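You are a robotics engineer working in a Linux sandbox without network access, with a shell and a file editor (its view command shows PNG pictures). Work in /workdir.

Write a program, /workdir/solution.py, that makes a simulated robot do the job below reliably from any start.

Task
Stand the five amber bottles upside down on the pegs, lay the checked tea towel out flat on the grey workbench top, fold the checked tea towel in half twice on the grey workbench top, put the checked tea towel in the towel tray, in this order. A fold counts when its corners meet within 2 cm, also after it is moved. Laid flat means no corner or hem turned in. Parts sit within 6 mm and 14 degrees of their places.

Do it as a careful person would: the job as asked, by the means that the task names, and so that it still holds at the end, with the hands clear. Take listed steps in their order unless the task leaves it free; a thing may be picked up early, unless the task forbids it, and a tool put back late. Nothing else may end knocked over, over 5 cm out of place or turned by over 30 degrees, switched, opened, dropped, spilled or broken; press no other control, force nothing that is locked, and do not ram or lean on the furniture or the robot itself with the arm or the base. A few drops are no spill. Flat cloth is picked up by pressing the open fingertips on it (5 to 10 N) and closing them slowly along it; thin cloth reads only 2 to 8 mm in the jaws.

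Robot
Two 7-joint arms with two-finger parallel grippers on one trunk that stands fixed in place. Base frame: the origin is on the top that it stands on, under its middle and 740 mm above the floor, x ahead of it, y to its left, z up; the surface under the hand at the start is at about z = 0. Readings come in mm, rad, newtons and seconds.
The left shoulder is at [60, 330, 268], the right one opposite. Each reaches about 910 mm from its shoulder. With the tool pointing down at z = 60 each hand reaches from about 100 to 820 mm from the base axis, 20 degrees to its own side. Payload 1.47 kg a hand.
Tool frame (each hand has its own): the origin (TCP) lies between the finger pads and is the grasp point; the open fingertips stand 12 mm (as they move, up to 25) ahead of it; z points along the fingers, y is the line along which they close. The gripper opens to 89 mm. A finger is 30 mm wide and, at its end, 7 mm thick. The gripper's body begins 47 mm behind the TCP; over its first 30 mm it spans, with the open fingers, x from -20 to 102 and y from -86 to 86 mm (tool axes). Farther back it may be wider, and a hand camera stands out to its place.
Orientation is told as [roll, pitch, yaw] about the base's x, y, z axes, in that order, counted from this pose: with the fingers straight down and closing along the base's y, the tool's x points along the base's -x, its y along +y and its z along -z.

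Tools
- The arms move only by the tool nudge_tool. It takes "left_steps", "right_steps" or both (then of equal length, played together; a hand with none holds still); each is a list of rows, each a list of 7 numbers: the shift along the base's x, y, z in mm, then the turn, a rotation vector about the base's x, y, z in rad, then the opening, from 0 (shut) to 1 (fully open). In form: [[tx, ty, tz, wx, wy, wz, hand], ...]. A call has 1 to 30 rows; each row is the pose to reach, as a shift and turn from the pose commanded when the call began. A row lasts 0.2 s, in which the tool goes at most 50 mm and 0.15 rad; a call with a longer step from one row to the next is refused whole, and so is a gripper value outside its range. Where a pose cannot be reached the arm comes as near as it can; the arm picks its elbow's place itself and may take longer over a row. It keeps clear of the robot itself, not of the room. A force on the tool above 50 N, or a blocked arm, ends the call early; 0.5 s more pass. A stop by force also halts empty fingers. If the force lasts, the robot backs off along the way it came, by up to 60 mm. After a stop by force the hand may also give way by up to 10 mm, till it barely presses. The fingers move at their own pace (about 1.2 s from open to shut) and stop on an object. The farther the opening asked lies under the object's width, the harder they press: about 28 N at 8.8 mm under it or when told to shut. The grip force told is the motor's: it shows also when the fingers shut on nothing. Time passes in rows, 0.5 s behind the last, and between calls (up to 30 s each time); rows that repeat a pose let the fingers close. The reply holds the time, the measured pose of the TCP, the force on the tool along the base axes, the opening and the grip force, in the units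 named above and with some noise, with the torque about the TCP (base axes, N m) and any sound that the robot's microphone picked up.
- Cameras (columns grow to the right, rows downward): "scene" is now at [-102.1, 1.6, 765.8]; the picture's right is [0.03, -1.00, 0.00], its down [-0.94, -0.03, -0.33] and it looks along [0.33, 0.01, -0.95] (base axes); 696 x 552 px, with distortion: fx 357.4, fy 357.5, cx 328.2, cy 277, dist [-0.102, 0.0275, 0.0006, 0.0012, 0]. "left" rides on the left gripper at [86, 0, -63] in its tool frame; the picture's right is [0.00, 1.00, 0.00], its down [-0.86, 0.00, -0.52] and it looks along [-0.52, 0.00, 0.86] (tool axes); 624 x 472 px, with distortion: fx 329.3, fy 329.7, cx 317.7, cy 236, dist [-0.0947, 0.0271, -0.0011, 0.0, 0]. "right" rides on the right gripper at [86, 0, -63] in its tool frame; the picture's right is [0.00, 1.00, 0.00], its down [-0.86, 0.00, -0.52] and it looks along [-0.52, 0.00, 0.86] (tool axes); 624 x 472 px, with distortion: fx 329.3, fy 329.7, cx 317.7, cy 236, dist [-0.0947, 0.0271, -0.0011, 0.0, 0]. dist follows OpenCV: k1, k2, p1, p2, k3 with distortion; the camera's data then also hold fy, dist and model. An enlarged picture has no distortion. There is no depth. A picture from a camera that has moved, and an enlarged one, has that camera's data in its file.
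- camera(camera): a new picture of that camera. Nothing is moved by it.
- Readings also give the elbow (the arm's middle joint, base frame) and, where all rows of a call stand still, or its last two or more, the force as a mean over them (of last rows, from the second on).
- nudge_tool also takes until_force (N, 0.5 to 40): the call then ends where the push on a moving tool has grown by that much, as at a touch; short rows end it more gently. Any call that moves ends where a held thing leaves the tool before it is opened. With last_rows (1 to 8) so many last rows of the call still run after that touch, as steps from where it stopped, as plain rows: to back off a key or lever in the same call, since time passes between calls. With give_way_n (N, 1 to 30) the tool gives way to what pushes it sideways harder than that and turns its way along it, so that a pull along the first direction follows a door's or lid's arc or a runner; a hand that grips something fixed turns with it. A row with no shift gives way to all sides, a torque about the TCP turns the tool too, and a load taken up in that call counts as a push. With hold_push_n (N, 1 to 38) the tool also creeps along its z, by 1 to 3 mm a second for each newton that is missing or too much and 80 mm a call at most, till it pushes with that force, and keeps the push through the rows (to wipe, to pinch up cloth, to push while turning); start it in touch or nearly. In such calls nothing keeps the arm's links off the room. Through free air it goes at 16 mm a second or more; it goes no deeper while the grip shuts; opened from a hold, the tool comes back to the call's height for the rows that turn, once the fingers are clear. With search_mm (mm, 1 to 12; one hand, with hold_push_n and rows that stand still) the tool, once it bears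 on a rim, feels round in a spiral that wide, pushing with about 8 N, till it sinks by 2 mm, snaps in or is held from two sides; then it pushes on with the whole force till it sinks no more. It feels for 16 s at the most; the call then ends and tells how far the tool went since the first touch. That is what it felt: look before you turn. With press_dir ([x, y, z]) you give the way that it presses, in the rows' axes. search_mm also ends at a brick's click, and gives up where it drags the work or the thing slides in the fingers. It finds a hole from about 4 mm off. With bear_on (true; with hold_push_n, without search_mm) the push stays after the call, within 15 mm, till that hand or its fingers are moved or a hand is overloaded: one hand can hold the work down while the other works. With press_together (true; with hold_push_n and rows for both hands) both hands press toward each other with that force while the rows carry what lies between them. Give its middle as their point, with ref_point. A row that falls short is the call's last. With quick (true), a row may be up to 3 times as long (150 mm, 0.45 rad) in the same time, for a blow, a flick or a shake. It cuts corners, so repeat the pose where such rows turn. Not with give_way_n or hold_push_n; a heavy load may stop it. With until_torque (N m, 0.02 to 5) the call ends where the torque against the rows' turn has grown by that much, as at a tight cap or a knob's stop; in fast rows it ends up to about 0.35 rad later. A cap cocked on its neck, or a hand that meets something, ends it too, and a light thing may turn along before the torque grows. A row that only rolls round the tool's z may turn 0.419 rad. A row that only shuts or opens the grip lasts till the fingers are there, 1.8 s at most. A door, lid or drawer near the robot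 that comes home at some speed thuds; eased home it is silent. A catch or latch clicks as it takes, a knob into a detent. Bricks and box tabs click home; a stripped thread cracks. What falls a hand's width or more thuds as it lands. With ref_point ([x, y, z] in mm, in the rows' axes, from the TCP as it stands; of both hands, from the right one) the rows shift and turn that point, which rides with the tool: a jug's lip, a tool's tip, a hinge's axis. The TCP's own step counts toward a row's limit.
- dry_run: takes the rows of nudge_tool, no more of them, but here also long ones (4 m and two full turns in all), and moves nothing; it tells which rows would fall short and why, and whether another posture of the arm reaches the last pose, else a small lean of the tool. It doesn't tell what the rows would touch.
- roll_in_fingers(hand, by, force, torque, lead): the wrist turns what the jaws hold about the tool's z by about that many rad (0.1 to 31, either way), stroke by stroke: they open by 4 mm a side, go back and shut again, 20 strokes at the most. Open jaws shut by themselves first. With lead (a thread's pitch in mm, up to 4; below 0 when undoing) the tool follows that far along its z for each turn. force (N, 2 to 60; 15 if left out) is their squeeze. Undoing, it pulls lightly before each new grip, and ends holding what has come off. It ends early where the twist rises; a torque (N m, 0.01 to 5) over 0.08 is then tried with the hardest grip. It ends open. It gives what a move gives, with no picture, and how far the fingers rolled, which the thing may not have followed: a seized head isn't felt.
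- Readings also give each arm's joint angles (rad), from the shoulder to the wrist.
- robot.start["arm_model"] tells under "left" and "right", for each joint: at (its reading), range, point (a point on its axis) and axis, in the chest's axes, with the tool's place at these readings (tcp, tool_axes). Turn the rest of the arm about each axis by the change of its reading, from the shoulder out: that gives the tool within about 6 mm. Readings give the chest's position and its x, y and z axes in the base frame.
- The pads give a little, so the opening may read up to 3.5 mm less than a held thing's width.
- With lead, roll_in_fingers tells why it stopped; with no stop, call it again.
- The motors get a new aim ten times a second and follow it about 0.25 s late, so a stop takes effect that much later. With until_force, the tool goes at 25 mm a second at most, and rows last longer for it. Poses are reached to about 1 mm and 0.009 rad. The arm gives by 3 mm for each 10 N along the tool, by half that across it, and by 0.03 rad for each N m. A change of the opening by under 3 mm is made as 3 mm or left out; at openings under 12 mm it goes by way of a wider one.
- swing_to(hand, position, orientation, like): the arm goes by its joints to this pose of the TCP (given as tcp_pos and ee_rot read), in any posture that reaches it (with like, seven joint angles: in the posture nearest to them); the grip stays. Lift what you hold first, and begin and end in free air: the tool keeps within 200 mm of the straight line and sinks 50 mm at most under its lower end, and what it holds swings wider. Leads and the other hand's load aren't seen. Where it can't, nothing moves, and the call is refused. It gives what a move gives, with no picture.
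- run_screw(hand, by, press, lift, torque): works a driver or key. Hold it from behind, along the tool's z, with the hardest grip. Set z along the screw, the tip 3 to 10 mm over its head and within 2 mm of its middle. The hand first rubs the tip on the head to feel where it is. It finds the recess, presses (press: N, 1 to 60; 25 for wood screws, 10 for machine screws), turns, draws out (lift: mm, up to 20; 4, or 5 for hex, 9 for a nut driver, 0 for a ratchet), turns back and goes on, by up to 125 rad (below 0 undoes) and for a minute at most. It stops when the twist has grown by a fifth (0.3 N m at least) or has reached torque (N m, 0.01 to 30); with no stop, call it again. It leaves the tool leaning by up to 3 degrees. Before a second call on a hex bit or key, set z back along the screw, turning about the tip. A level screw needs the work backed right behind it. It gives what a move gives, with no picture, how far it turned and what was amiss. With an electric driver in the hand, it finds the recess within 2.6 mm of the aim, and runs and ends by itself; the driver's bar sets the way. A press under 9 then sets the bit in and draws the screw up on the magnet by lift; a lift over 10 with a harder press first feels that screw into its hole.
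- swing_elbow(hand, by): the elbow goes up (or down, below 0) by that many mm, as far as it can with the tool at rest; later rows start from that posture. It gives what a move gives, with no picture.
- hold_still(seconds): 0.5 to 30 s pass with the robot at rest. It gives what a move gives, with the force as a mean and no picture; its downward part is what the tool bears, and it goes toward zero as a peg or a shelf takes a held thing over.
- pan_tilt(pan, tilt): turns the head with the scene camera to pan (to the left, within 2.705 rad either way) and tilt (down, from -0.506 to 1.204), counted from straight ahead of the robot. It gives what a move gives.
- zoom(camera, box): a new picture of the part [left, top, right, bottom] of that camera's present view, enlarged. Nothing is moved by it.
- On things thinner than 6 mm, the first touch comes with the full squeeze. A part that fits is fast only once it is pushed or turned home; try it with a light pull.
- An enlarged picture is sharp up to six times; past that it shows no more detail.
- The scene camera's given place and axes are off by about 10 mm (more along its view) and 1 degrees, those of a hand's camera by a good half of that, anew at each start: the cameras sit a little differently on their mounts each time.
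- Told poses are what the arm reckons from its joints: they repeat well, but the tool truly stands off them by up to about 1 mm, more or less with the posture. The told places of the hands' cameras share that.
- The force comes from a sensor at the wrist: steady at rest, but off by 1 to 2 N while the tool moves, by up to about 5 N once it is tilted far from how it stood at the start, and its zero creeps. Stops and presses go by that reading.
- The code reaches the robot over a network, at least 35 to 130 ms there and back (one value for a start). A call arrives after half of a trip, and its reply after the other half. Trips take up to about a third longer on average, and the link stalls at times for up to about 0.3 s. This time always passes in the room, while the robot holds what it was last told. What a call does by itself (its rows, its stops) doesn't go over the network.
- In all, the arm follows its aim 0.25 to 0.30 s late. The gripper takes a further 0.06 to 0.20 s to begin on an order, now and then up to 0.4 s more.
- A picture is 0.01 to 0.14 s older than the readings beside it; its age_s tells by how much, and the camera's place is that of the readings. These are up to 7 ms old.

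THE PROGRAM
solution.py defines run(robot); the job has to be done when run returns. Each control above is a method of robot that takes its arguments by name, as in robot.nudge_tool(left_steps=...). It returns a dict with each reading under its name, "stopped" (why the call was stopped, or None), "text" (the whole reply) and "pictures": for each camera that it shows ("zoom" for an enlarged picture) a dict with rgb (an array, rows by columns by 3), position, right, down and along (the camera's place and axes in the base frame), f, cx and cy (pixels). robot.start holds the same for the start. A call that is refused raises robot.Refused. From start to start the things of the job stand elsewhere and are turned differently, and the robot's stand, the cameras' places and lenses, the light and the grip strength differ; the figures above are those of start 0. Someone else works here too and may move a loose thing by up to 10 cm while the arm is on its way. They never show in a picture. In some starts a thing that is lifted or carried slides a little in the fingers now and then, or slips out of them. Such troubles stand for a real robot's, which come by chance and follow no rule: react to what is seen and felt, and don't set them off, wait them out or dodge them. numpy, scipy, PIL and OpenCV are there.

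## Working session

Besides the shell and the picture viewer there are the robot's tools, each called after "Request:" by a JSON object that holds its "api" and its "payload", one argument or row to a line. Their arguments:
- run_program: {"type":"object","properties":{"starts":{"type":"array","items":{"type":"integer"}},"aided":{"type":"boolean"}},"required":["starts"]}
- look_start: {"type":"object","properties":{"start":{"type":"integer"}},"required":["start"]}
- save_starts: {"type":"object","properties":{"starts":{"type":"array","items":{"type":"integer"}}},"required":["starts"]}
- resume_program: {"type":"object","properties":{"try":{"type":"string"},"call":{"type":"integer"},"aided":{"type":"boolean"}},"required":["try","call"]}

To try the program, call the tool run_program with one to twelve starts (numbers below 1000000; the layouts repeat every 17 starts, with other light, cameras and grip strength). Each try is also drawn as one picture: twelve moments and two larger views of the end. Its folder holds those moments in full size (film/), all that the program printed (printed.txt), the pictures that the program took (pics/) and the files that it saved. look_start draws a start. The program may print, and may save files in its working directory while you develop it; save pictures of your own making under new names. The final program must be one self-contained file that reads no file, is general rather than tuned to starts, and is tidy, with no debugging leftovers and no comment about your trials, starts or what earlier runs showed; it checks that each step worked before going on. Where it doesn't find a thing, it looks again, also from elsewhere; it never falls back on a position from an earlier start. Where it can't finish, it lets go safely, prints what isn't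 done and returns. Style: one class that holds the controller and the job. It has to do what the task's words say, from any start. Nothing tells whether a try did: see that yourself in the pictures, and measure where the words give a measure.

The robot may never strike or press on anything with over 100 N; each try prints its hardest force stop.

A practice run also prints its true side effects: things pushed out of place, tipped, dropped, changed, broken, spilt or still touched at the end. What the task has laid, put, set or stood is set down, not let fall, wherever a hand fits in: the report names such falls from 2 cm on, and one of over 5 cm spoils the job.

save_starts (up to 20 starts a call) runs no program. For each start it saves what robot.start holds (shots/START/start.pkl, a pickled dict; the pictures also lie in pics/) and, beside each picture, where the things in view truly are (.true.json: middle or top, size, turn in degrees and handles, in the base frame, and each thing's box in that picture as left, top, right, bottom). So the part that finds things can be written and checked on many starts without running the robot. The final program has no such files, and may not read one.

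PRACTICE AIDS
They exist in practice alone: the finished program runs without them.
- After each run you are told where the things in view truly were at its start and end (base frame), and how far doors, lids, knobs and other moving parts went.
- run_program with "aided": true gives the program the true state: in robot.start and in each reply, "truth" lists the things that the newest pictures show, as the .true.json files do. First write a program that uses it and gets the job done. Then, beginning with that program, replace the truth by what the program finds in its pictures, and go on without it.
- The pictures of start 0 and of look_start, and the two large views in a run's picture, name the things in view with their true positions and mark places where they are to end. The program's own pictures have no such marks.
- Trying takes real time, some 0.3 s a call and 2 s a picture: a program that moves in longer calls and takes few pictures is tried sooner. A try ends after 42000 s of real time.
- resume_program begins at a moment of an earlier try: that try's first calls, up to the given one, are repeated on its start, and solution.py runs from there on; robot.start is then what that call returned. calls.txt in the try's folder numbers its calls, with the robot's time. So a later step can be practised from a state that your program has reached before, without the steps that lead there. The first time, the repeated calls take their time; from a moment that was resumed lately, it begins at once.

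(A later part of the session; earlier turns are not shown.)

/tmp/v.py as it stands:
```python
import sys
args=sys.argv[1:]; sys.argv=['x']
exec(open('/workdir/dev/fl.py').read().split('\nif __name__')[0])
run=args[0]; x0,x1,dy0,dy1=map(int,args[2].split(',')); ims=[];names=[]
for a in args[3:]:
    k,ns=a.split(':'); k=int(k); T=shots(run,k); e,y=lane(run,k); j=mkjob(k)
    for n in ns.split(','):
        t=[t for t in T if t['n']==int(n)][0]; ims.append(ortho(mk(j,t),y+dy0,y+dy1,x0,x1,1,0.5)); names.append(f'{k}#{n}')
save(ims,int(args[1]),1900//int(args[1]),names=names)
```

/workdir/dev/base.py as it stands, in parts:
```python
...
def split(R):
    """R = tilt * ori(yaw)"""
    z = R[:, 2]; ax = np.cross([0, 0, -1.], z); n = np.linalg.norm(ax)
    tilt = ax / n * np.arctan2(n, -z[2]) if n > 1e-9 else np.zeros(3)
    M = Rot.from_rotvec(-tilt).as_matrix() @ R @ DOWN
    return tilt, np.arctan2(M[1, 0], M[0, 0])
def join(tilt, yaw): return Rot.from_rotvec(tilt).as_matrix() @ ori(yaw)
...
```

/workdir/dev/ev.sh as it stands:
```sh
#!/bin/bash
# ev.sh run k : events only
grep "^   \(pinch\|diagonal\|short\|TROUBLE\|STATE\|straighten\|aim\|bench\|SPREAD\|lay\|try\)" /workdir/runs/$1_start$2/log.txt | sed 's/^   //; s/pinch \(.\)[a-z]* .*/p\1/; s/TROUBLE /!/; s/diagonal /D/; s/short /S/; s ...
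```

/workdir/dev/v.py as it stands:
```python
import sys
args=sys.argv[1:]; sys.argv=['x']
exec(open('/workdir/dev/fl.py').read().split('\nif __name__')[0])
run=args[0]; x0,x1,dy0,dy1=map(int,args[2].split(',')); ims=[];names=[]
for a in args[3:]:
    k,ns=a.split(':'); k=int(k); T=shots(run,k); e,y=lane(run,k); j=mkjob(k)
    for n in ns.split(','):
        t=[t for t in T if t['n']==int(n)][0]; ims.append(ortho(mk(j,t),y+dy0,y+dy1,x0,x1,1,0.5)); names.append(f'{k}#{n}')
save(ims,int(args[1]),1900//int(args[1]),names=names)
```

Request:
{"api": "run_program", "payload": {
  "starts": [118,111,110,114,109,108,53,75,70,77,85,93],
  "aided": true
}}

```text
start 118: the program ran to its end; ended at 421 s after 185 calls; force stops 0; side effects: towel tray was pushed out of place; tea towel is still touched; picture: runs/033_start118/film.png
truly, at the start (base frame, mm): draining rack middle [256.0, -252.0, 52.0], turned 101.0 degrees; amber bottle middle [413.0, -369.0, 27.0], turned 82.0 degrees; amber bottle middle [421.0, -315.0, 27.0], turned 82.0 degrees; amber bottle middle [429.0, -263.0, 27.0], turned 82.0 degrees; amber bottle middle [436.0, -212.0, 27.0], turned 82.0 degrees; amber bottle middle [443.0, -163.0, 27.0], turned 82.0 degrees; checked tea towel middle [261.0, 110.0, 19.0], its own corners [[270.0, -32.0, 1.0], [325.0, 89.0, 2.0], [210.0, 199.0, 1.0], [190.0, 66.0, 1.0]], 27% lying open; grey workbench top top [123.0, 28.0, 0.0], turned 90.0 degrees; towel tray top [328.0, 350.0, 4.0], turned 79.0 degrees; rinsing board middle [355.0, -254.0, 8.0], turned 82.0 degrees; towel tray middle [328.0, 350.0, 13.0], turned 79.0 degrees
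truly, at the end (base frame, mm): draining rack middle [256.0, -252.0, 52.0], turned 101.0 degrees; amber bottle middle [413.0, -369.0, 27.0], turned 82.0 degrees; amber bottle middle [421.0, -315.0, 27.0], turned 82.0 degrees; amber bottle middle [429.0, -263.0, 27.0], turned 82.0 degrees; amber bottle middle [436.0, -212.0, 27.0], turned 82.0 degrees; amber bottle middle [443.0, -163.0, 27.0], turned 82.0 degrees; checked tea towel middle [499.0, 157.0, 73.0], its own corners [[370.0, -32.0, 1.0], [565.0, 350.0, 70.0], [565.0, 243.0, 275.0], [389.0, 141.0, 4.0]], 30% lying open; grey workbench top top [123.0, 28.0, 0.0], turned 90.0 degrees; towel tray top [324.0, 433.0, 4.0], turned 90.0 degrees; rinsing board middle [355.0, -254.0, 8.0], turned 82.0 degrees; towel tray middle [324.0, 433.0, 13.0], turned 90.0 degrees
trying again, as the corners of a short side were not caught
^^^^^^^^^^^^^^^^
  File "solution.py", line 563, in rows
    stopped = self.call("nudge_tool", **steps, **(options or {}))["stopped"]
              ~~~~~~~~~^^^^^^^^^^^^^^^^^^^^^^^^^^^^^^^^^^^^^^^^^^
  File "solution.py", line 1848, in _dev_call
    if t - BEGAN > 60 * MINUTES: raise TimeoutError('dev limit')
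                                 ^^^^^^^^^^^^^^^^^^^^^^^^^^^^^^^
TimeoutError: dev limit

start 111: the program ran to its end; ended at 393 s after 169 calls; force stops 0; side effects: tea towel is still touched; picture: runs/033_start111/film.png
truly, at the start (base frame, mm): draining rack middle [281.0, -339.0, 52.0], turned 104.0 degrees; amber bottle middle [456.0, -404.0, 27.0], turned 94.0 degrees; amber bottle middle [452.0, -349.0, 27.0], turned 94.0 degrees; amber bottle middle [448.0, -297.0, 27.0], turned 94.0 degrees; amber bottle middle [444.0, -245.0, 27.0], turned 94.0 degrees; amber bottle middle [441.0, -196.0, 27.0], turned 94.0 degrees; checked tea towel middle [261.0, 110.0, 19.0], its own corners [[270.0, -32.0, 1.0], [325.0, 89.0, 2.0], [210.0, 199.0, 1.0], [190.0, 66.0, 1.0]], 27% lying open; grey workbench top top [123.0, 28.0, 0.0], turned 90.0 degrees; towel tray top [347.0, 418.0, 4.0], turned 92.0 degrees; rinsing board middle [374.0, -304.0, 8.0], turned 94.0 degrees; towel tray middle [347.0, 418.0, 13.0], turned 92.0 degrees
truly, at the end (base frame, mm): draining rack middle [281.0, -339.0, 52.0], turned 104.0 degrees; amber bottle middle [456.0, -404.0, 27.0], turned 94.0 degrees; amber bottle middle [452.0, -349.0, 27.0], turned 94.0 degrees; amber bottle middle [448.0, -297.0, 27.0], turned 94.0 degrees; amber bottle middle [444.0, -245.0, 27.0], turned 94.0 degrees; amber bottle middle [441.0, -196.0, 27.0], turned 94.0 degrees; checked tea towel middle [447.0, 60.0, 10.0], its own corners [[483.0, -172.0, 58.0], [340.0, 177.0, 11.0], [436.0, 309.0, 18.0], [289.0, -13.0, 1.0]], 49% lying open; grey workbench top top [123.0, 28.0, 0.0], turned 90.0 degrees; towel tray top [347.0, 418.0, 4.0], turned 92.0 degrees; rinsing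 board middle [374.0, -304.0, 8.0], turned 94.0 degrees; towel tray middle [347.0, 418.0, 13.0], turned 92.0 degrees
trying again, as the corners of a short side were not caught
^^^^^^^^^^^^^^^^
  File "solution.py", line 563, in rows
    stopped = self.call("nudge_tool", **steps, **(options or {}))["stopped"]
              ~~~~~~~~~^^^^^^^^^^^^^^^^^^^^^^^^^^^^^^^^^^^^^^^^^^
  File "solution.py", line 1848, in _dev_call
    if t - BEGAN > 60 * MINUTES: raise TimeoutError('dev limit')
                                 ^^^^^^^^^^^^^^^^^^^^^^^^^^^^^^^
TimeoutError: dev limit

start 110: the program ran to its end; ended at 554 s after 279 calls; force stops 0; side effects: none; picture: runs/033_start110/film.png
truly, at the start (base frame, mm): draining rack middle [240.0, -384.0, 50.0], turned -96.0 degrees; amber bottle middle [453.0, -493.0, 27.0], turned 91.0 degrees; amber bottle middle [452.0, -438.0, 27.0], turned 91.0 degrees; amber bottle middle [451.0, -386.0, 27.0], turned 91.0 degrees; amber bottle middle [450.0, -334.0, 27.0], turned 91.0 degrees; amber bottle middle [449.0, -285.0, 27.0], turned 91.0 degrees; checked tea towel middle [261.0, 10.0, 19.0], its own corners [[270.0, -132.0, 1.0], [325.0, -11.0, 2.0], [210.0, 99.0, 1.0], [189.0, -33.0, 1.0]], 27% lying open; grey workbench top top [123.0, -72.0, 0.0], turned 90.0 degrees; towel tray top [307.0, 286.0, 4.0], turned 85.0 degrees; painted t-shirt middle [160.0, -656.0, 32.0], its own corners (two of the hem, then the upper outer ends) [[239.0, -652.0, 1.0], [167.0, -660.0, 1.0], [111.0, -558.0, 1.0], [215.0, -733.0, 1.0]], the middle of its top edge [76.0, -634.0, 5.0], 21% lying open
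truly, at the end (base frame, mm): draining rack middle [240.0, -384.0, 50.0], turned -96.0 degrees; amber bottle middle [453.0, -493.0, 27.0], turned 91.0 degrees; amber bottle middle [452.0, -438.0, 27.0], turned 91.0 degrees; amber bottle middle [451.0, -386.0, 27.0], turned 91.0 degrees; amber bottle middle [450.0, -334.0, 27.0], turned 91.0 degrees; amber bottle middle [449.0, -285.0, 27.0], turned 91.0 degrees; checked tea towel middle [361.0, 298.0, 9.0], its own corners [[434.0, 181.0, 8.0], [432.0, 200.0, 19.0], [433.0, 191.0, 5.0], [430.0, 182.0, 7.0]], 26% lying open; grey workbench top top [123.0, -72.0, 0.0], turned 90.0 degrees; towel tray top [305.0, 295.0, 4.0], turned 90.0 degrees; rinsing board middle [377.0, -389.0, 8.0], turned 91.0 degrees; towel tray middle [305.0, 295.0, 13.0], turned 90.0 degrees

start 114: the program ran to its end; ended at 486 s after 252 calls; force stops 0; side effects: none; picture: runs/033_start114/film.png
truly, at the start (base frame, mm): draining rack middle [369.0, -359.0, 52.0], turned -86.0 degrees; amber bottle middle [464.0, -373.0, 27.0], turned 94.0 degrees; amber bottle middle [460.0, -318.0, 27.0], turned 94.0 degrees; amber bottle middle [457.0, -266.0, 27.0], turned 94.0 degrees; amber bottle middle [453.0, -214.0, 27.0], turned 94.0 degrees; amber bottle middle [450.0, -165.0, 27.0], turned 94.0 degrees; checked tea towel middle [261.0, 110.0, 19.0], its own corners [[270.0, -32.0, 1.0], [325.0, 89.0, 2.0], [210.0, 199.0, 1.0], [190.0, 66.0, 1.0]], 27% lying open; grey workbench top top [123.0, 28.0, 0.0], turned 90.0 degrees; towel tray top [354.0, 383.0, 4.0], turned 95.0 degrees; rinsing board middle [383.0, -272.0, 8.0], turned 94.0 degrees; towel tray middle [354.0, 383.0, 13.0], turned 95.0 degrees
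truly, at the end (base frame, mm): draining rack middle [369.0, -359.0, 52.0], turned -86.0 degrees; amber bottle middle [464.0, -373.0, 27.0], turned 94.0 degrees; amber bottle middle [460.0, -318.0, 27.0], turned 94.0 degrees; amber bottle middle [457.0, -266.0, 27.0], turned 94.0 degrees; amber bottle middle [453.0, -214.0, 27.0], turned 94.0 degrees; amber bottle middle [450.0, -165.0, 27.0], turned 94.0 degrees; checked tea towel middle [413.0, 386.0, 7.0], its own corners [[495.0, 279.0, 5.0], [502.0, 285.0, 6.0], [498.0, 282.0, 11.0], [493.0, 286.0, 14.0]], 26% lying open; grey workbench top top [123.0, 28.0, 0.0], turned 90.0 degrees; towel tray top [352.0, 384.0, 4.0], turned 94.0 degrees; rinsing board middle [383.0, -272.0, 8.0], turned 94.0 degrees; towel tray middle [352.0, 384.0, 13.0], turned 94.0 degrees
trying again, as the towel's edge was missed

start 109: the program ran to its end; ended at 481 s after 208 calls; force stops 0; side effects: tea towel is still touched; picture: runs/033_start109/film.png
truly, at the start (base frame, mm): draining rack middle [299.0, -253.0, 52.0], turned 112.0 degrees; amber bottle middle [445.0, -392.0, 27.0], turned 96.0 degrees; amber bottle middle [440.0, -337.0, 27.0], turned 96.0 degrees; amber bottle middle [435.0, -285.0, 27.0], turned 96.0 degrees; amber bottle middle [430.0, -233.0, 27.0], turned 96.0 degrees; amber bottle middle [425.0, -185.0, 27.0], turned 96.0 degrees; checked tea towel middle [261.0, 110.0, 19.0], its own corners [[270.0, -32.0, 1.0], [325.0, 89.0, 2.0], [210.0, 199.0, 1.0], [190.0, 66.0, 1.0]], 27% lying open; grey workbench top top [123.0, 28.0, 0.0], turned 90.0 degrees; towel tray top [360.0, 373.0, 4.0], turned 87.0 degrees; rinsing board middle [361.0, -294.0, 8.0], turned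 96.0 degrees; towel tray middle [360.0, 373.0, 13.0], turned 87.0 degrees
truly, at the end (base frame, mm): draining rack middle [299.0, -253.0, 52.0], turned 112.0 degrees; amber bottle middle [445.0, -392.0, 27.0], turned 96.0 degrees; amber bottle middle [440.0, -337.0, 27.0], turned 96.0 degrees; amber bottle middle [435.0, -285.0, 27.0], turned 96.0 degrees; amber bottle middle [430.0, -233.0, 27.0], turned 96.0 degrees; amber bottle middle [425.0, -185.0, 27.0], turned 96.0 degrees; checked tea towel middle [288.0, 88.0, 5.0], its own corners [[104.0, 207.0, 46.0], [490.0, 256.0, 11.0], [523.0, -49.0, 1.0], [103.0, -83.0, 45.0]], 93% lying open; grey workbench top top [123.0, 28.0, 0.0], turned 90.0 degrees; towel tray top [360.0, 422.0, 4.0], turned 90.0 degrees; towel tray middle [360.0, 422.0, 13.0], turned 90.0 degrees; rinsing board middle [361.0, -294.0, 8.0], turned 96.0 degrees
^^^^^^^^^^^^^^^^
  File "solution.py", line 563, in rows
    stopped = self.call("nudge_tool", **steps, **(options or {}))["stopped"]
              ~~~~~~~~~^^^^^^^^^^^^^^^^^^^^^^^^^^^^^^^^^^^^^^^^^^
  File "solution.py", line 1848, in _dev_call
    if t - BEGAN > 60 * MINUTES: raise TimeoutError('dev limit')
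                                 ^^^^^^^^^^^^^^^^^^^^^^^^^^^^^^^
TimeoutError: dev limit

start 108: the program ran to its end; ended at 442 s after 193 calls; force stops 0; side effects: towel tray was pushed out of place; tea towel is still touched; picture: runs/033_start108/film.png
truly, at the start (base frame, mm): draining rack middle [248.0, -208.0, 52.0], turned 81.0 degrees; amber bottle middle [425.0, -388.0, 27.0], turned 88.0 degrees; amber bottle middle [427.0, -333.0, 27.0], turned 88.0 degrees; amber bottle middle [429.0, -281.0, 27.0], turned 88.0 degrees; amber bottle middle [431.0, -229.0, 27.0], turned 88.0 degrees; amber bottle middle [433.0, -180.0, 27.0], turned 88.0 degrees; checked tea towel middle [265.0, 106.0, 23.0], its own corners [[269.0, -32.0, 1.0], [325.0, 91.0, 2.0], [207.0, 201.0, 16.0], [185.0, 74.0, 1.0]], 22% lying open; grey workbench top top [123.0, 28.0, 0.0], turned 90.0 degrees; towel tray top [311.0, 337.0, 4.0], turned 99.0 degrees; rinsing board middle [355.0, -279.0, 8.0], turned 88.0 degrees; towel tray middle [311.0, 337.0, 13.0], turned 99.0 degrees
truly, at the end (base frame, mm): draining rack middle [248.0, -208.0, 52.0], turned 81.0 degrees; amber bottle middle [425.0, -388.0, 27.0], turned 88.0 degrees; amber bottle middle [427.0, -333.0, 27.0], turned 88.0 degrees; amber bottle middle [429.0, -281.0, 27.0], turned 88.0 degrees; amber bottle middle [431.0, -229.0, 27.0], turned 88.0 degrees; amber bottle middle [433.0, -180.0, 27.0], turned 88.0 degrees; checked tea towel middle [487.0, 16.0, 83.0], its own corners [[428.0, 101.0, 2.0], [594.0, -18.0, 251.0], [594.0, -47.0, 65.0], [346.0, 168.0, 1.0]], 37% lying open; grey workbench top top [123.0, 28.0, 0.0], turned 90.0 degrees; towel tray top [310.0, 466.0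, 4.0], turned 90.0 degrees; towel tray middle [310.0, 466.0, 13.0], turned 90.0 degrees; rinsing board middle [355.0, -279.0, 8.0], turned 88.0 degrees
trying again, as the corners of a short side were not caught
^^^^^^^^^^^^^^^^
  File "solution.py", line 563, in rows
    stopped = self.call("nudge_tool", **steps, **(options or {}))["stopped"]
              ~~~~~~~~~^^^^^^^^^^^^^^^^^^^^^^^^^^^^^^^^^^^^^^^^^^
  File "solution.py", line 1848, in _dev_call
    if t - BEGAN > 60 * MINUTES: raise TimeoutError('dev limit')
                                 ^^^^^^^^^^^^^^^^^^^^^^^^^^^^^^^
TimeoutError: dev limit

start 53: the program ran to its end; ended at 459 s after 238 calls; force stops 0; side effects: none; picture: runs/033_start53/film.png
truly, at the start (base frame, mm): draining rack middle [308.0, -229.0, 52.0], turned -98.0 degrees; amber bottle middle [415.0, -406.0, 27.0], turned 82.0 degrees; amber bottle middle [423.0, -351.0, 27.0], turned 82.0 degrees; amber bottle middle [431.0, -300.0, 27.0], turned 82.0 degrees; amber bottle middle [438.0, -248.0, 27.0], turned 82.0 degrees; amber bottle middle [445.0, -200.0, 27.0], turned 82.0 degrees; checked tea towel middle [261.0, 110.0, 19.0], its own corners [[270.0, -32.0, 1.0], [325.0, 89.0, 2.0], [211.0, 198.0, 1.0], [190.0, 63.0, 1.0]], 27% lying open; grey workbench top top [123.0, 28.0, 0.0], turned 90.0 degrees; towel tray top [348.0, 373.0, 4.0], turned 94.0 degrees; rinsing board middle [357.0, -290.0, 8.0], turned 82.0 degrees; towel tray middle [348.0, 373.0, 13.0], turned 94.0 degrees
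truly, at the end (base frame, mm): draining rack middle [308.0, -229.0, 52.0], turned -98.0 degrees; amber bottle middle [415.0, -406.0, 27.0], turned 82.0 degrees; amber bottle middle [423.0, -351.0, 27.0], turned 82.0 degrees; amber bottle middle [431.0, -300.0, 27.0], turned 82.0 degrees; amber bottle middle [438.0, -248.0, 27.0], turned 82.0 degrees; amber bottle middle [445.0, -200.0, 27.0], turned 82.0 degrees; checked tea towel middle [407.0, 374.0, 7.0], its own corners [[493.0, 274.0, 6.0], [489.0, 270.0, 5.0], [490.0, 273.0, 13.0], [495.0, 272.0, 10.0]], 26% lying open; grey workbench top top [123.0, 28.0, 0.0], turned 90.0 degrees; towel tray top [346.0, 373.0, 4.0], turned 94.0 degrees; towel tray middle [346.0, 373.0, 13.0], turned 94.0 degrees; rinsing board middle [357.0, -290.0, 8.0], turned 82.0 degrees

start 75: the program ran to its end; ended at 483 s after 250 calls; force stops 0; side effects: none; picture: runs/033_start75/film.png
truly, at the start (base frame, mm): draining rack middle [299.0, -253.0, 52.0], turned 112.0 degrees; amber bottle middle [445.0, -392.0, 27.0], turned 96.0 degrees; amber bottle middle [440.0, -337.0, 27.0], turned 96.0 degrees; amber bottle middle [435.0, -285.0, 27.0], turned 96.0 degrees; amber bottle middle [430.0, -233.0, 27.0], turned 96.0 degrees; amber bottle middle [425.0, -185.0, 27.0], turned 96.0 degrees; checked tea towel middle [261.0, 110.0, 19.0], its own corners [[270.0, -32.0, 1.0], [325.0, 89.0, 2.0], [210.0, 199.0, 1.0], [190.0, 66.0, 1.0]], 27% lying open; grey workbench top top [123.0, 28.0, 0.0], turned 90.0 degrees; towel tray top [360.0, 373.0, 4.0], turned 87.0 degrees; rinsing board middle [361.0, -294.0, 8.0], turned 96.0 degrees; towel tray middle [360.0, 373.0, 13.0], turned 87.0 degrees
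truly, at the end (base frame, mm): draining rack middle [299.0, -253.0, 52.0], turned 112.0 degrees; amber bottle middle [445.0, -392.0, 27.0], turned 96.0 degrees; amber bottle middle [440.0, -337.0, 27.0], turned 96.0 degrees; amber bottle middle [435.0, -285.0, 27.0], turned 96.0 degrees; amber bottle middle [430.0, -233.0, 27.0], turned 96.0 degrees; amber bottle middle [425.0, -185.0, 27.0], turned 96.0 degrees; checked tea towel middle [417.0, 365.0, 7.0], its own corners [[493.0, 257.0, 7.0], [488.0, 255.0, 5.0], [486.0, 251.0, 10.0], [493.0, 254.0, 10.0]], 27% lying open; grey workbench top top [123.0, 28.0, 0.0], turned 90.0 degrees; towel tray top [361.0, 372.0, 4.0], turned 87.0 degrees; towel tray middle [361.0, 372.0, 13.0], turned 87.0 degrees; rinsing board middle [361.0, -294.0, 8.0], turned 96.0 degrees

start 70: the program ran to its end; ended at 559 s after 276 calls; force stops 0; side effects: towel tray was pushed out of place; tea towel is still touched; picture: runs/033_start70/film.png
truly, at the start (base frame, mm): draining rack middle [308.0, -229.0, 52.0], turned -98.0 degrees; amber bottle middle [415.0, -406.0, 27.0], turned 82.0 degrees; amber bottle middle [423.0, -351.0, 27.0], turned 82.0 degrees; amber bottle middle [431.0, -300.0, 27.0], turned 82.0 degrees; amber bottle middle [438.0, -248.0, 27.0], turned 82.0 degrees; amber bottle middle [445.0, -200.0, 27.0], turned 82.0 degrees; checked tea towel middle [261.0, 110.0, 19.0], its own corners [[270.0, -32.0, 1.0], [325.0, 89.0, 2.0], [211.0, 198.0, 1.0], [190.0, 63.0, 1.0]], 27% lying open; grey workbench top top [123.0, 28.0, 0.0], turned 90.0 degrees; towel tray top [348.0, 373.0, 4.0], turned 94.0 degrees; rinsing board middle [357.0, -290.0, 8.0], turned 82.0 degrees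; towel tray middle [348.0, 373.0, 13.0], turned 94.0 degrees
truly, at the end (base frame, mm): draining rack middle [308.0, -229.0, 52.0], turned -98.0 degrees; amber bottle middle [415.0, -406.0, 27.0], turned 82.0 degrees; amber bottle middle [423.0, -351.0, 27.0], turned 82.0 degrees; amber bottle middle [431.0, -300.0, 27.0], turned 82.0 degrees; amber bottle middle [438.0, -248.0, 27.0], turned 82.0 degrees; amber bottle middle [445.0, -200.0, 27.0], turned 82.0 degrees; checked tea towel middle [438.0, 130.0, 12.0], its own corners [[491.0, -89.0, 58.0], [304.0, 238.0, 1.0], [444.0, 378.0, 5.0], [320.0, 67.0, 4.0]], 38% lying open; grey workbench top top [123.0, 28.0, 0.0], turned 90.0 degrees; towel tray top [341.0, 446.0, 4.0], turned 90.0 degrees; rinsing board middle [357.0, -290.0, 8.0], turned 82.0 degrees; towel tray middle [341.0, 446.0, 13.0], turned 90.0 degrees
^^^^^^^^^^^^^^^^
  File "solution.py", line 563, in rows
    stopped = self.call("nudge_tool", **steps, **(options or {}))["stopped"]
              ~~~~~~~~~^^^^^^^^^^^^^^^^^^^^^^^^^^^^^^^^^^^^^^^^^^
  File "solution.py", line 1848, in _dev_call
    if t - BEGAN > 60 * MINUTES: raise TimeoutError('dev limit')
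                                 ^^^^^^^^^^^^^^^^^^^^^^^^^^^^^^^
TimeoutError: dev limit

start 77: the program ran to its end; ended at 393 s after 206 calls; force stops 0; side effects: none; picture: runs/033_start77/film.png
truly, at the start (base frame, mm): draining rack middle [281.0, -339.0, 52.0], turned 104.0 degrees; amber bottle middle [456.0, -404.0, 27.0], turned 94.0 degrees; amber bottle middle [452.0, -349.0, 27.0], turned 94.0 degrees; amber bottle middle [448.0, -297.0, 27.0], turned 94.0 degrees; amber bottle middle [444.0, -245.0, 27.0], turned 94.0 degrees; amber bottle middle [441.0, -196.0, 27.0], turned 94.0 degrees; checked tea towel middle [261.0, 110.0, 19.0], its own corners [[270.0, -32.0, 1.0], [325.0, 89.0, 2.0], [210.0, 199.0, 1.0], [190.0, 66.0, 1.0]], 27% lying open; grey workbench top top [123.0, 28.0, 0.0], turned 90.0 degrees; towel tray top [347.0, 418.0, 4.0], turned 92.0 degrees; rinsing board middle [374.0, -304.0, 8.0], turned 94.0 degrees; towel tray middle [347.0, 418.0, 13.0], turned 92.0 degrees
truly, at the end (base frame, mm): draining rack middle [281.0, -339.0, 52.0], turned 104.0 degrees; amber bottle middle [456.0, -404.0, 27.0], turned 94.0 degrees; amber bottle middle [452.0, -349.0, 27.0], turned 94.0 degrees; amber bottle middle [448.0, -297.0, 27.0], turned 94.0 degrees; amber bottle middle [444.0, -245.0, 27.0], turned 94.0 degrees; amber bottle middle [441.0, -196.0, 27.0], turned 94.0 degrees; checked tea towel middle [396.0, 431.0, 12.0], its own corners [[434.0, 447.0, 5.0], [443.0, 448.0, 5.0], [471.0, 311.0, 5.0], [471.0, 323.0, 15.0]], 24% lying open; grey workbench top top [123.0, 28.0, 0.0], turned 90.0 degrees; towel tray top [347.0, 418.0, 4.0], turned 92.0 degrees; rinsing board middle [374.0, -304.0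, 8.0], turned 94.0 degrees; towel tray middle [347.0, 418.0, 13.0], turned 92.0 degrees

start 85: the program ran to its end; ended at 444 s after 199 calls; force stops 0; side effects: towel tray was pushed out of place; tea towel is still touched; picture: runs/033_start85/film.png
truly, at the start (base frame, mm): draining rack middle [277.0, -320.0, 52.0], turned -101.0 degrees; amber bottle middle [452.0, -396.0, 27.0], turned 91.0 degrees; amber bottle middle [451.0, -341.0, 27.0], turned 91.0 degrees; amber bottle middle [450.0, -289.0, 27.0], turned 91.0 degrees; amber bottle middle [449.0, -237.0, 27.0], turned 91.0 degrees; amber bottle middle [448.0, -188.0, 27.0], turned 91.0 degrees; checked tea towel middle [263.0, 110.0, 23.0], its own corners [[270.0, -31.0, 1.0], [325.0, 90.0, 2.0], [213.0, 196.0, 16.0], [191.0, 89.0, 1.0]], 26% lying open; grey workbench top top [123.0, 28.0, 0.0], turned 90.0 degrees; towel tray top [328.0, 337.0, 4.0], turned 106.0 degrees; rinsing board middle [376.0, -292.0, 8.0], turned 91.0 degrees; towel tray middle [328.0, 337.0, 13.0], turned 106.0 degrees; painted t-shirt middle [160.0, -556.0, 32.0], its own corners (two of the hem, then the upper outer ends) [[239.0, -552.0, 1.0], [167.0, -560.0, 1.0], [111.0, -458.0, 1.0], [215.0, -633.0, 1.0]], the middle of its top edge [76.0, -534.0, 5.0], 21% lying open
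truly, at the end (base frame, mm): draining rack middle [277.0, -320.0, 52.0], turned -101.0 degrees; amber bottle middle [452.0, -396.0, 27.0], turned 91.0 degrees; amber bottle middle [451.0, -341.0, 27.0], turned 91.0 degrees; amber bottle middle [450.0, -289.0, 27.0], turned 91.0 degrees; amber bottle middle [449.0, -237.0, 27.0], turned 91.0 degrees; amber bottle middle [448.0, -188.0, 27.0], turned 91.0 degrees; checked tea towel middle [245.0, 179.0, 361.0], its own corners [[245.0, 164.0, 556.0], [205.0, 116.0, 160.0], [172.0, 147.0, 170.0], [241.0, 183.0, 556.0]], 8% lying open; grey workbench top top [123.0, 28.0, 0.0], turned 90.0 degrees; towel tray top [329.0, 393.0, 4.0], turned 90.0 degrees; towel tray middle [329.0, 393.0, 13.0], turned 90.0 degrees
^^^^^^^^^^^^^^^^
  File "solution.py", line 563, in rows
    stopped = self.call("nudge_tool", **steps, **(options or {}))["stopped"]
              ~~~~~~~~~^^^^^^^^^^^^^^^^^^^^^^^^^^^^^^^^^^^^^^^^^^
  File "solution.py", line 1848, in _dev_call
    if t - BEGAN > 60 * MINUTES: raise TimeoutError('dev limit')
                                 ^^^^^^^^^^^^^^^^^^^^^^^^^^^^^^^
TimeoutError: dev limit

start 93: the program ran to its end; ended at 494 s after 262 calls; force stops 0; side effects: none; picture: runs/033_start93/film.png
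truly, at the start (base frame, mm): draining rack middle [240.0, -384.0, 50.0], turned -96.0 degrees; amber bottle middle [453.0, -493.0, 27.0], turned 91.0 degrees; amber bottle middle [452.0, -438.0, 27.0], turned 91.0 degrees; amber bottle middle [451.0, -386.0, 27.0], turned 91.0 degrees; amber bottle middle [450.0, -334.0, 27.0], turned 91.0 degrees; amber bottle middle [449.0, -285.0, 27.0], turned 91.0 degrees; checked tea towel middle [261.0, 10.0, 19.0], its own corners [[270.0, -132.0, 1.0], [325.0, -11.0, 2.0], [210.0, 99.0, 1.0], [189.0, -33.0, 1.0]], 27% lying open; grey workbench top top [123.0, -72.0, 0.0], turned 90.0 degrees; towel tray top [307.0, 286.0, 4.0], turned 85.0 degrees; rinsing board middle [377.0, -389.0, 8.0], turned 91.0 degrees; painted t-shirt middle [160.0, -656.0, 32.0], its own corners (two of the hem, then the upper outer ends) [[239.0, -652.0, 1.0], [167.0, -660.0, 1.0], [111.0, -558.0, 1.0], [215.0, -733.0, 1.0]], the middle of its top edge [76.0, -634.0, 5.0], 21% lying open
truly, at the end (base frame, mm): draining rack middle [240.0, -384.0, 50.0], turned -96.0 degrees; amber bottle middle [453.0, -493.0, 27.0], turned 91.0 degrees; amber bottle middle [452.0, -438.0, 27.0], turned 91.0 degrees; amber bottle middle [451.0, -386.0, 27.0], turned 91.0 degrees; amber bottle middle [450.0, -334.0, 27.0], turned 91.0 degrees; amber bottle middle [449.0, -285.0, 27.0], turned 91.0 degrees; checked tea towel middle [361.0, 289.0, 8.0], its own corners [[442.0, 181.0, 5.0], [444.0, 188.0, 6.0], [444.0, 182.0, 9.0], [437.0, 182.0, 12.0]], 26% lying open; grey workbench top top [123.0, -72.0, 0.0], turned 90.0 degrees; towel tray top [307.0, 295.0, 4.0], turned 90.0 degrees; rinsing board middle [377.0, -389.0, 8.0], turned 91.0 degrees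; towel tray middle [307.0, 295.0, 13.0], turned 90.0 degrees
```

```bash
cd /workdir; for k in 118 111 110 114 109 108 53 75 70 77 85 93; do echo -n "$k: "; dev/ev.sh 033 $k 30; done
```

```text
118: bench 530.6 -102.0 80 =0 pr pl D372 lay [] pr D373 lay [] pl D379 lay [] pr D425 lay [] pl D406 lay [] pr D424 lay [] !the corners of a Sside were n =0 pr pl D331 pr D457 lay [(1.3, 'left', 195), (2.2, pr 
111: bench 533.6 -150.0 32 =0 pr pl D361 pr D378 lay [] pl D368 lay [] pr D396 lay [] pl D401 lay [] pr D393 lay [] !the corners of a Sside were n =0 pr pl D344 pr D505 lay [(2.4, 'left', 191), (2.4, 
110: bench 533.6 -240.0 -58 =0 pr pl D431 lay [(1.9, 'left', 205), (1.8, pr D508 lay [(2.5, 'left', 214), (3.1, pl S238 =1 =1 =1 =2 aim [264.16, 262.89] [14.08, 1 =3 =4 aim [338.03, 336.0] [18.2, 20. =5 =6 
114: bench 535.6 -119.0 63 =0 pr pr pl D489 lay [(0.4, 'left', 227), (1.2, pr S249 =1 !the towel's edge was missed =1 =2 aim [255.0, 253.0] [15.43, 15. =3 =4 aim [341.0, 342.17] [15.24, 13 =5 =6 
109: bench 535.6 -113.42 68 =0 pr pl D402 lay [] pr D372 lay [] pl D474 lay [(2.6, 'left', 189), (2.5, pr S187 =0 pr pl D431 lay [(3.2, 'right', 215)] pl S193 =0 pr pl D409 lay [(2.9, 'left', 227), (2.2, pr S219 =1 
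108: bench 534.6 -68.04 111 =0 pr pl D354 pr D404 lay [] pl D389 lay [(0.8, 'left', 226), (1.1, pr D460 lay [(0.8, 'left', 229), (1.2, pr D447 lay [(0.6, 'left', 229), (1.2, pr D448 lay [(0.2, 'left', 230), (1.1, !the corners of a Sside were n =0 pr pl D377 lay [] pr D404 lay [] pl 
53: bench 534.6 -89.31 104 =0 pr pl D373 lay [] pr D417 lay [(0.4, 'right', 268), (1.7 pl S266 =1 =2 aim [260.0, 258.89] [15.57, 21 =3 =4 aim [337.0, 333.0] [15.21, 15. =5 =6 
75: bench 537.6 -113.42 68 =0 pr pl D394 lay [] pr D396 lay [] pl D482 lay [(0.3, 'right', 264), (1.5 pl S271 =1 =2 aim [258.0, 257.16] [14.64, 16 =3 =4 aim [337.15, 336.0] [15.3, 15. =5 =6 
70: bench 532.6 -89.31 104 =0 pr pl D385 lay [] pr D399 lay [(0.5, 'right', 268), (1.2 pl S257 =2 aim [348.82, 262.06] [12.54, 1 =3 =4 aim [353.0, 462.77] [31.25, 21 =5 =0 pl pr D270 pl D486 lay [(0.6, 'left', 216), (1.5, pl 
77: bench 537.6 -149.0 33 =0 pr pl D388 lay [(0.3, 'left', 256), (1.2, pr S293 =1 =2 aim [267.37, 258.0] [6.58, 17. =3 =4 aim [343.0, 348.0] [16.3, 20.2 =5 =6 
85: bench 535.6 -144.0 38 =0 pr pl pl D392 lay [(2.5, 'left', 162)] pr D463 lay [(2.1, 'left', 173), (3.1, pr S192 =0 pr pl D471 lay [] pr D458 lay [(0.6, 'left', 222), (1.1, pr S203 =0 pr pl D369 lay [] pr D371 lay [] 
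93: bench 537.6 -241.0 -59 =0 pr pl D402 lay [] pr D503 lay [(0.6, 'left', 220), (1.4, pl S271 =1 =1 =2 aim [259.0, 258.02] [15.43, 16 =3 =4 aim [337.0, 336.05] [14.55, 16 =5 =6 
```

```bash
cd /workdir; python3 - <<'E'
import re,glob
for d in sorted(glob.glob('/workdir/runs/033_start*')):
    L=open(d+'/log.txt').read().split('\n')
    for i,l in enumerate(L):
        if l.startswith('   P stroked'):
            T0=[x for x in L[:i] if x.startswith('   T ')][-1]; T1=[x for x in L[i:] if x.startswith('   T ')][:1]
            s0=[x for x in L[:i] if x.startswith('   state')][-1]; s1=[x for x in L[i:] if x.startswith('   state')][:1]
            if not T1: continue
            a=eval(T0[5:T0.index(']]')+2]); b=eval(T1[0][5:T1[0].index(']]')+2])
            st=[x for x in L[i:] if x.startswith('   STATE')][:1]
            stop=[x for x in L[i-4:i] if 'stopped' in x]
            print(d[-3:],' '.join('%s>%s'%(p,q) for p,q in zip(a,b) if p[0]>400).replace(', ',','),'near z',[p[2] for p in b if p[0]<400],s0.split('] [')[-1],s1[0].split('] [')[-1],st[0][-1],'STOP' if stop else '')
E
```

```text
109 [517,263,1]>[518,264,1] [550,-49,3]>[551,-48,2] near z [1, 6] 5.5, 8.9, 3.2, 23.9] 5.7, 10.2, 3.5, 24.6] 1 
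110 [548,111,7]>[551,114,2] [556,-201,-8]>[556,-201,-9] near z [7, 6] 17.5, 5.9, 3.2, 21.3] 18.2, 5.6, 1.3, 20.4] 1 
110 [506,96,1]>[534,128,1] [497,-207,9]>[536,-178,9] near z [34, 3] -0.1, 9.4, 1.7, 4.3] -0.3, 10.7, 0.7, 3.0] 1 
110 [505,118,7]>[548,85,5] [518,-197,1]>[549,-230,1] near z [10, 10] 9.2, 1.2, 1.0, 1.3] 9.4, 2.6, -0.0, 1.3] 1 
110 [508,121,1]>[535,150,1] [516,-186,5]>[552,-158,3] near z [1, 2] 0.1, 7.6, 1.2, 1.4] -0.1, 5.7, 0.0, 0.4] 2 
114 [540,-121,4]>[542,-121,2] [535,194,4]>[535,194,4] near z [1, 1] -1.1, 8.2, 5.8, 5.2] -0.7, 8.6, 4.3, 4.4] 1 
114 [551,-105,3]>[552,-105,2] [542,208,4]>[544,209,4] near z [1, 1] -0.5, 4.2, 2.3, 3.3] -0.5, 3.7, 2.1, 3.0] 1 
114 [521,-69,9]>[522,-69,6] [506,240,9]>[508,241,7] near z [1, 1] 0.4, -2.3, 2.3, 1.0] 0.6, -1.8, 2.4, 0.9] 2 
t53 [534,-93,2]>[535,-93,2] [529,219,8]>[531,221,6] near z [1, 1] 11.1, 3.7, 2.7, 3.7] 12.0, 1.8, 3.0, 2.6] 1 
t53 [495,-83,13]>[525,-110,12] [523,224,8]>[558,197,7] near z [1, 1] 1.5, 6.3, -2.4, 2.0] 0.5, 6.4, -0.7, 2.4] 2 
t70 [548,-82,3]>[548,-82,3] [526,230,10]>[528,230,8] near z [1, 1] 4.9, 1.2, 3.0, -0.9] 4.8, 0.3, 1.9, -0.9] 2 
t75 [549,-76,4]>[550,-76,3] [528,240,6]>[529,240,5] near z [1, 1] 12.2, 0.4, 1.4, -1.0] 11.7, 0.5, 1.8, -1.8] 1 
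t75 [520,-93,11]>[535,-109,8] [527,217,2]>[537,206,2] near z [8, 1] 1.7, 5.7, 0.4, -0.3] 1.0, -2.1, 1.2, 0.6] 2 
t77 [532,-77,3]>[537,-77,2] [478,216,18]>[489,225,20] near z [1, 1] 6.4, 5.0, 3.4, 1.7] 5.1, 2.8, 1.8, 2.5] 1 
t77 [528,-120,6]>[529,-120,5] [524,192,1]>[525,192,1] near z [1, 1] 1.5, -0.8, 5.9, 0.6] 1.5, -0.2, 5.5, 0.6] 2 
t93 [439,-201,1]>[469,-218,1] [480,100,1]>[505,89,1] near z [1, 1] 10.2, 9.8, 2.2, -0.1] 4.9, 11.9, 0.7, -0.6] 1 
t93 [452,-241,12]>[454,-241,9] [474,69,11]>[476,70,3] near z [4, 3] -1.9, 2.6, -0.8, 2.7] -2.1, 2.8, 0.2, 2.7] 1 
t93 [522,-217,3]>[522,-217,3] [528,96,1]>[527,97,1] near z [1, 1] 1.2, 3.5, 3.7, 0.8] 1.3, 4.0, 2.6, 0.5] 2 
```

```bash
cd /workdir; for k in 118 111 85 108; do echo -n "$k: "; grep -B3 "^   lay" runs/033_start$k/log.txt | grep -o "^#[0-9]* see_towel" | tr -dc '0-9\n' | tr '\n' ','; echo; done; f(){ grep -B3 "^   lay" runs/033_start$1/log.txt | grep -o "^#[0-9]* see_towel" | tr -dc '0-9\n' | head -$2 | tr '\n' ',' | sed 's/,$//'; }; python3 dev/v.py 033 5 120,640,-270,340 118:$(f 118 6) 111:$(f 111 6) 108:$(f 108 3)
```

```text
118: 55,71,87,103,119,135,175,
111: 56,72,88,104,120,166,
85: 67,83,123,139,178,194,
108: 66,82,100,118,136,168,184,
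```

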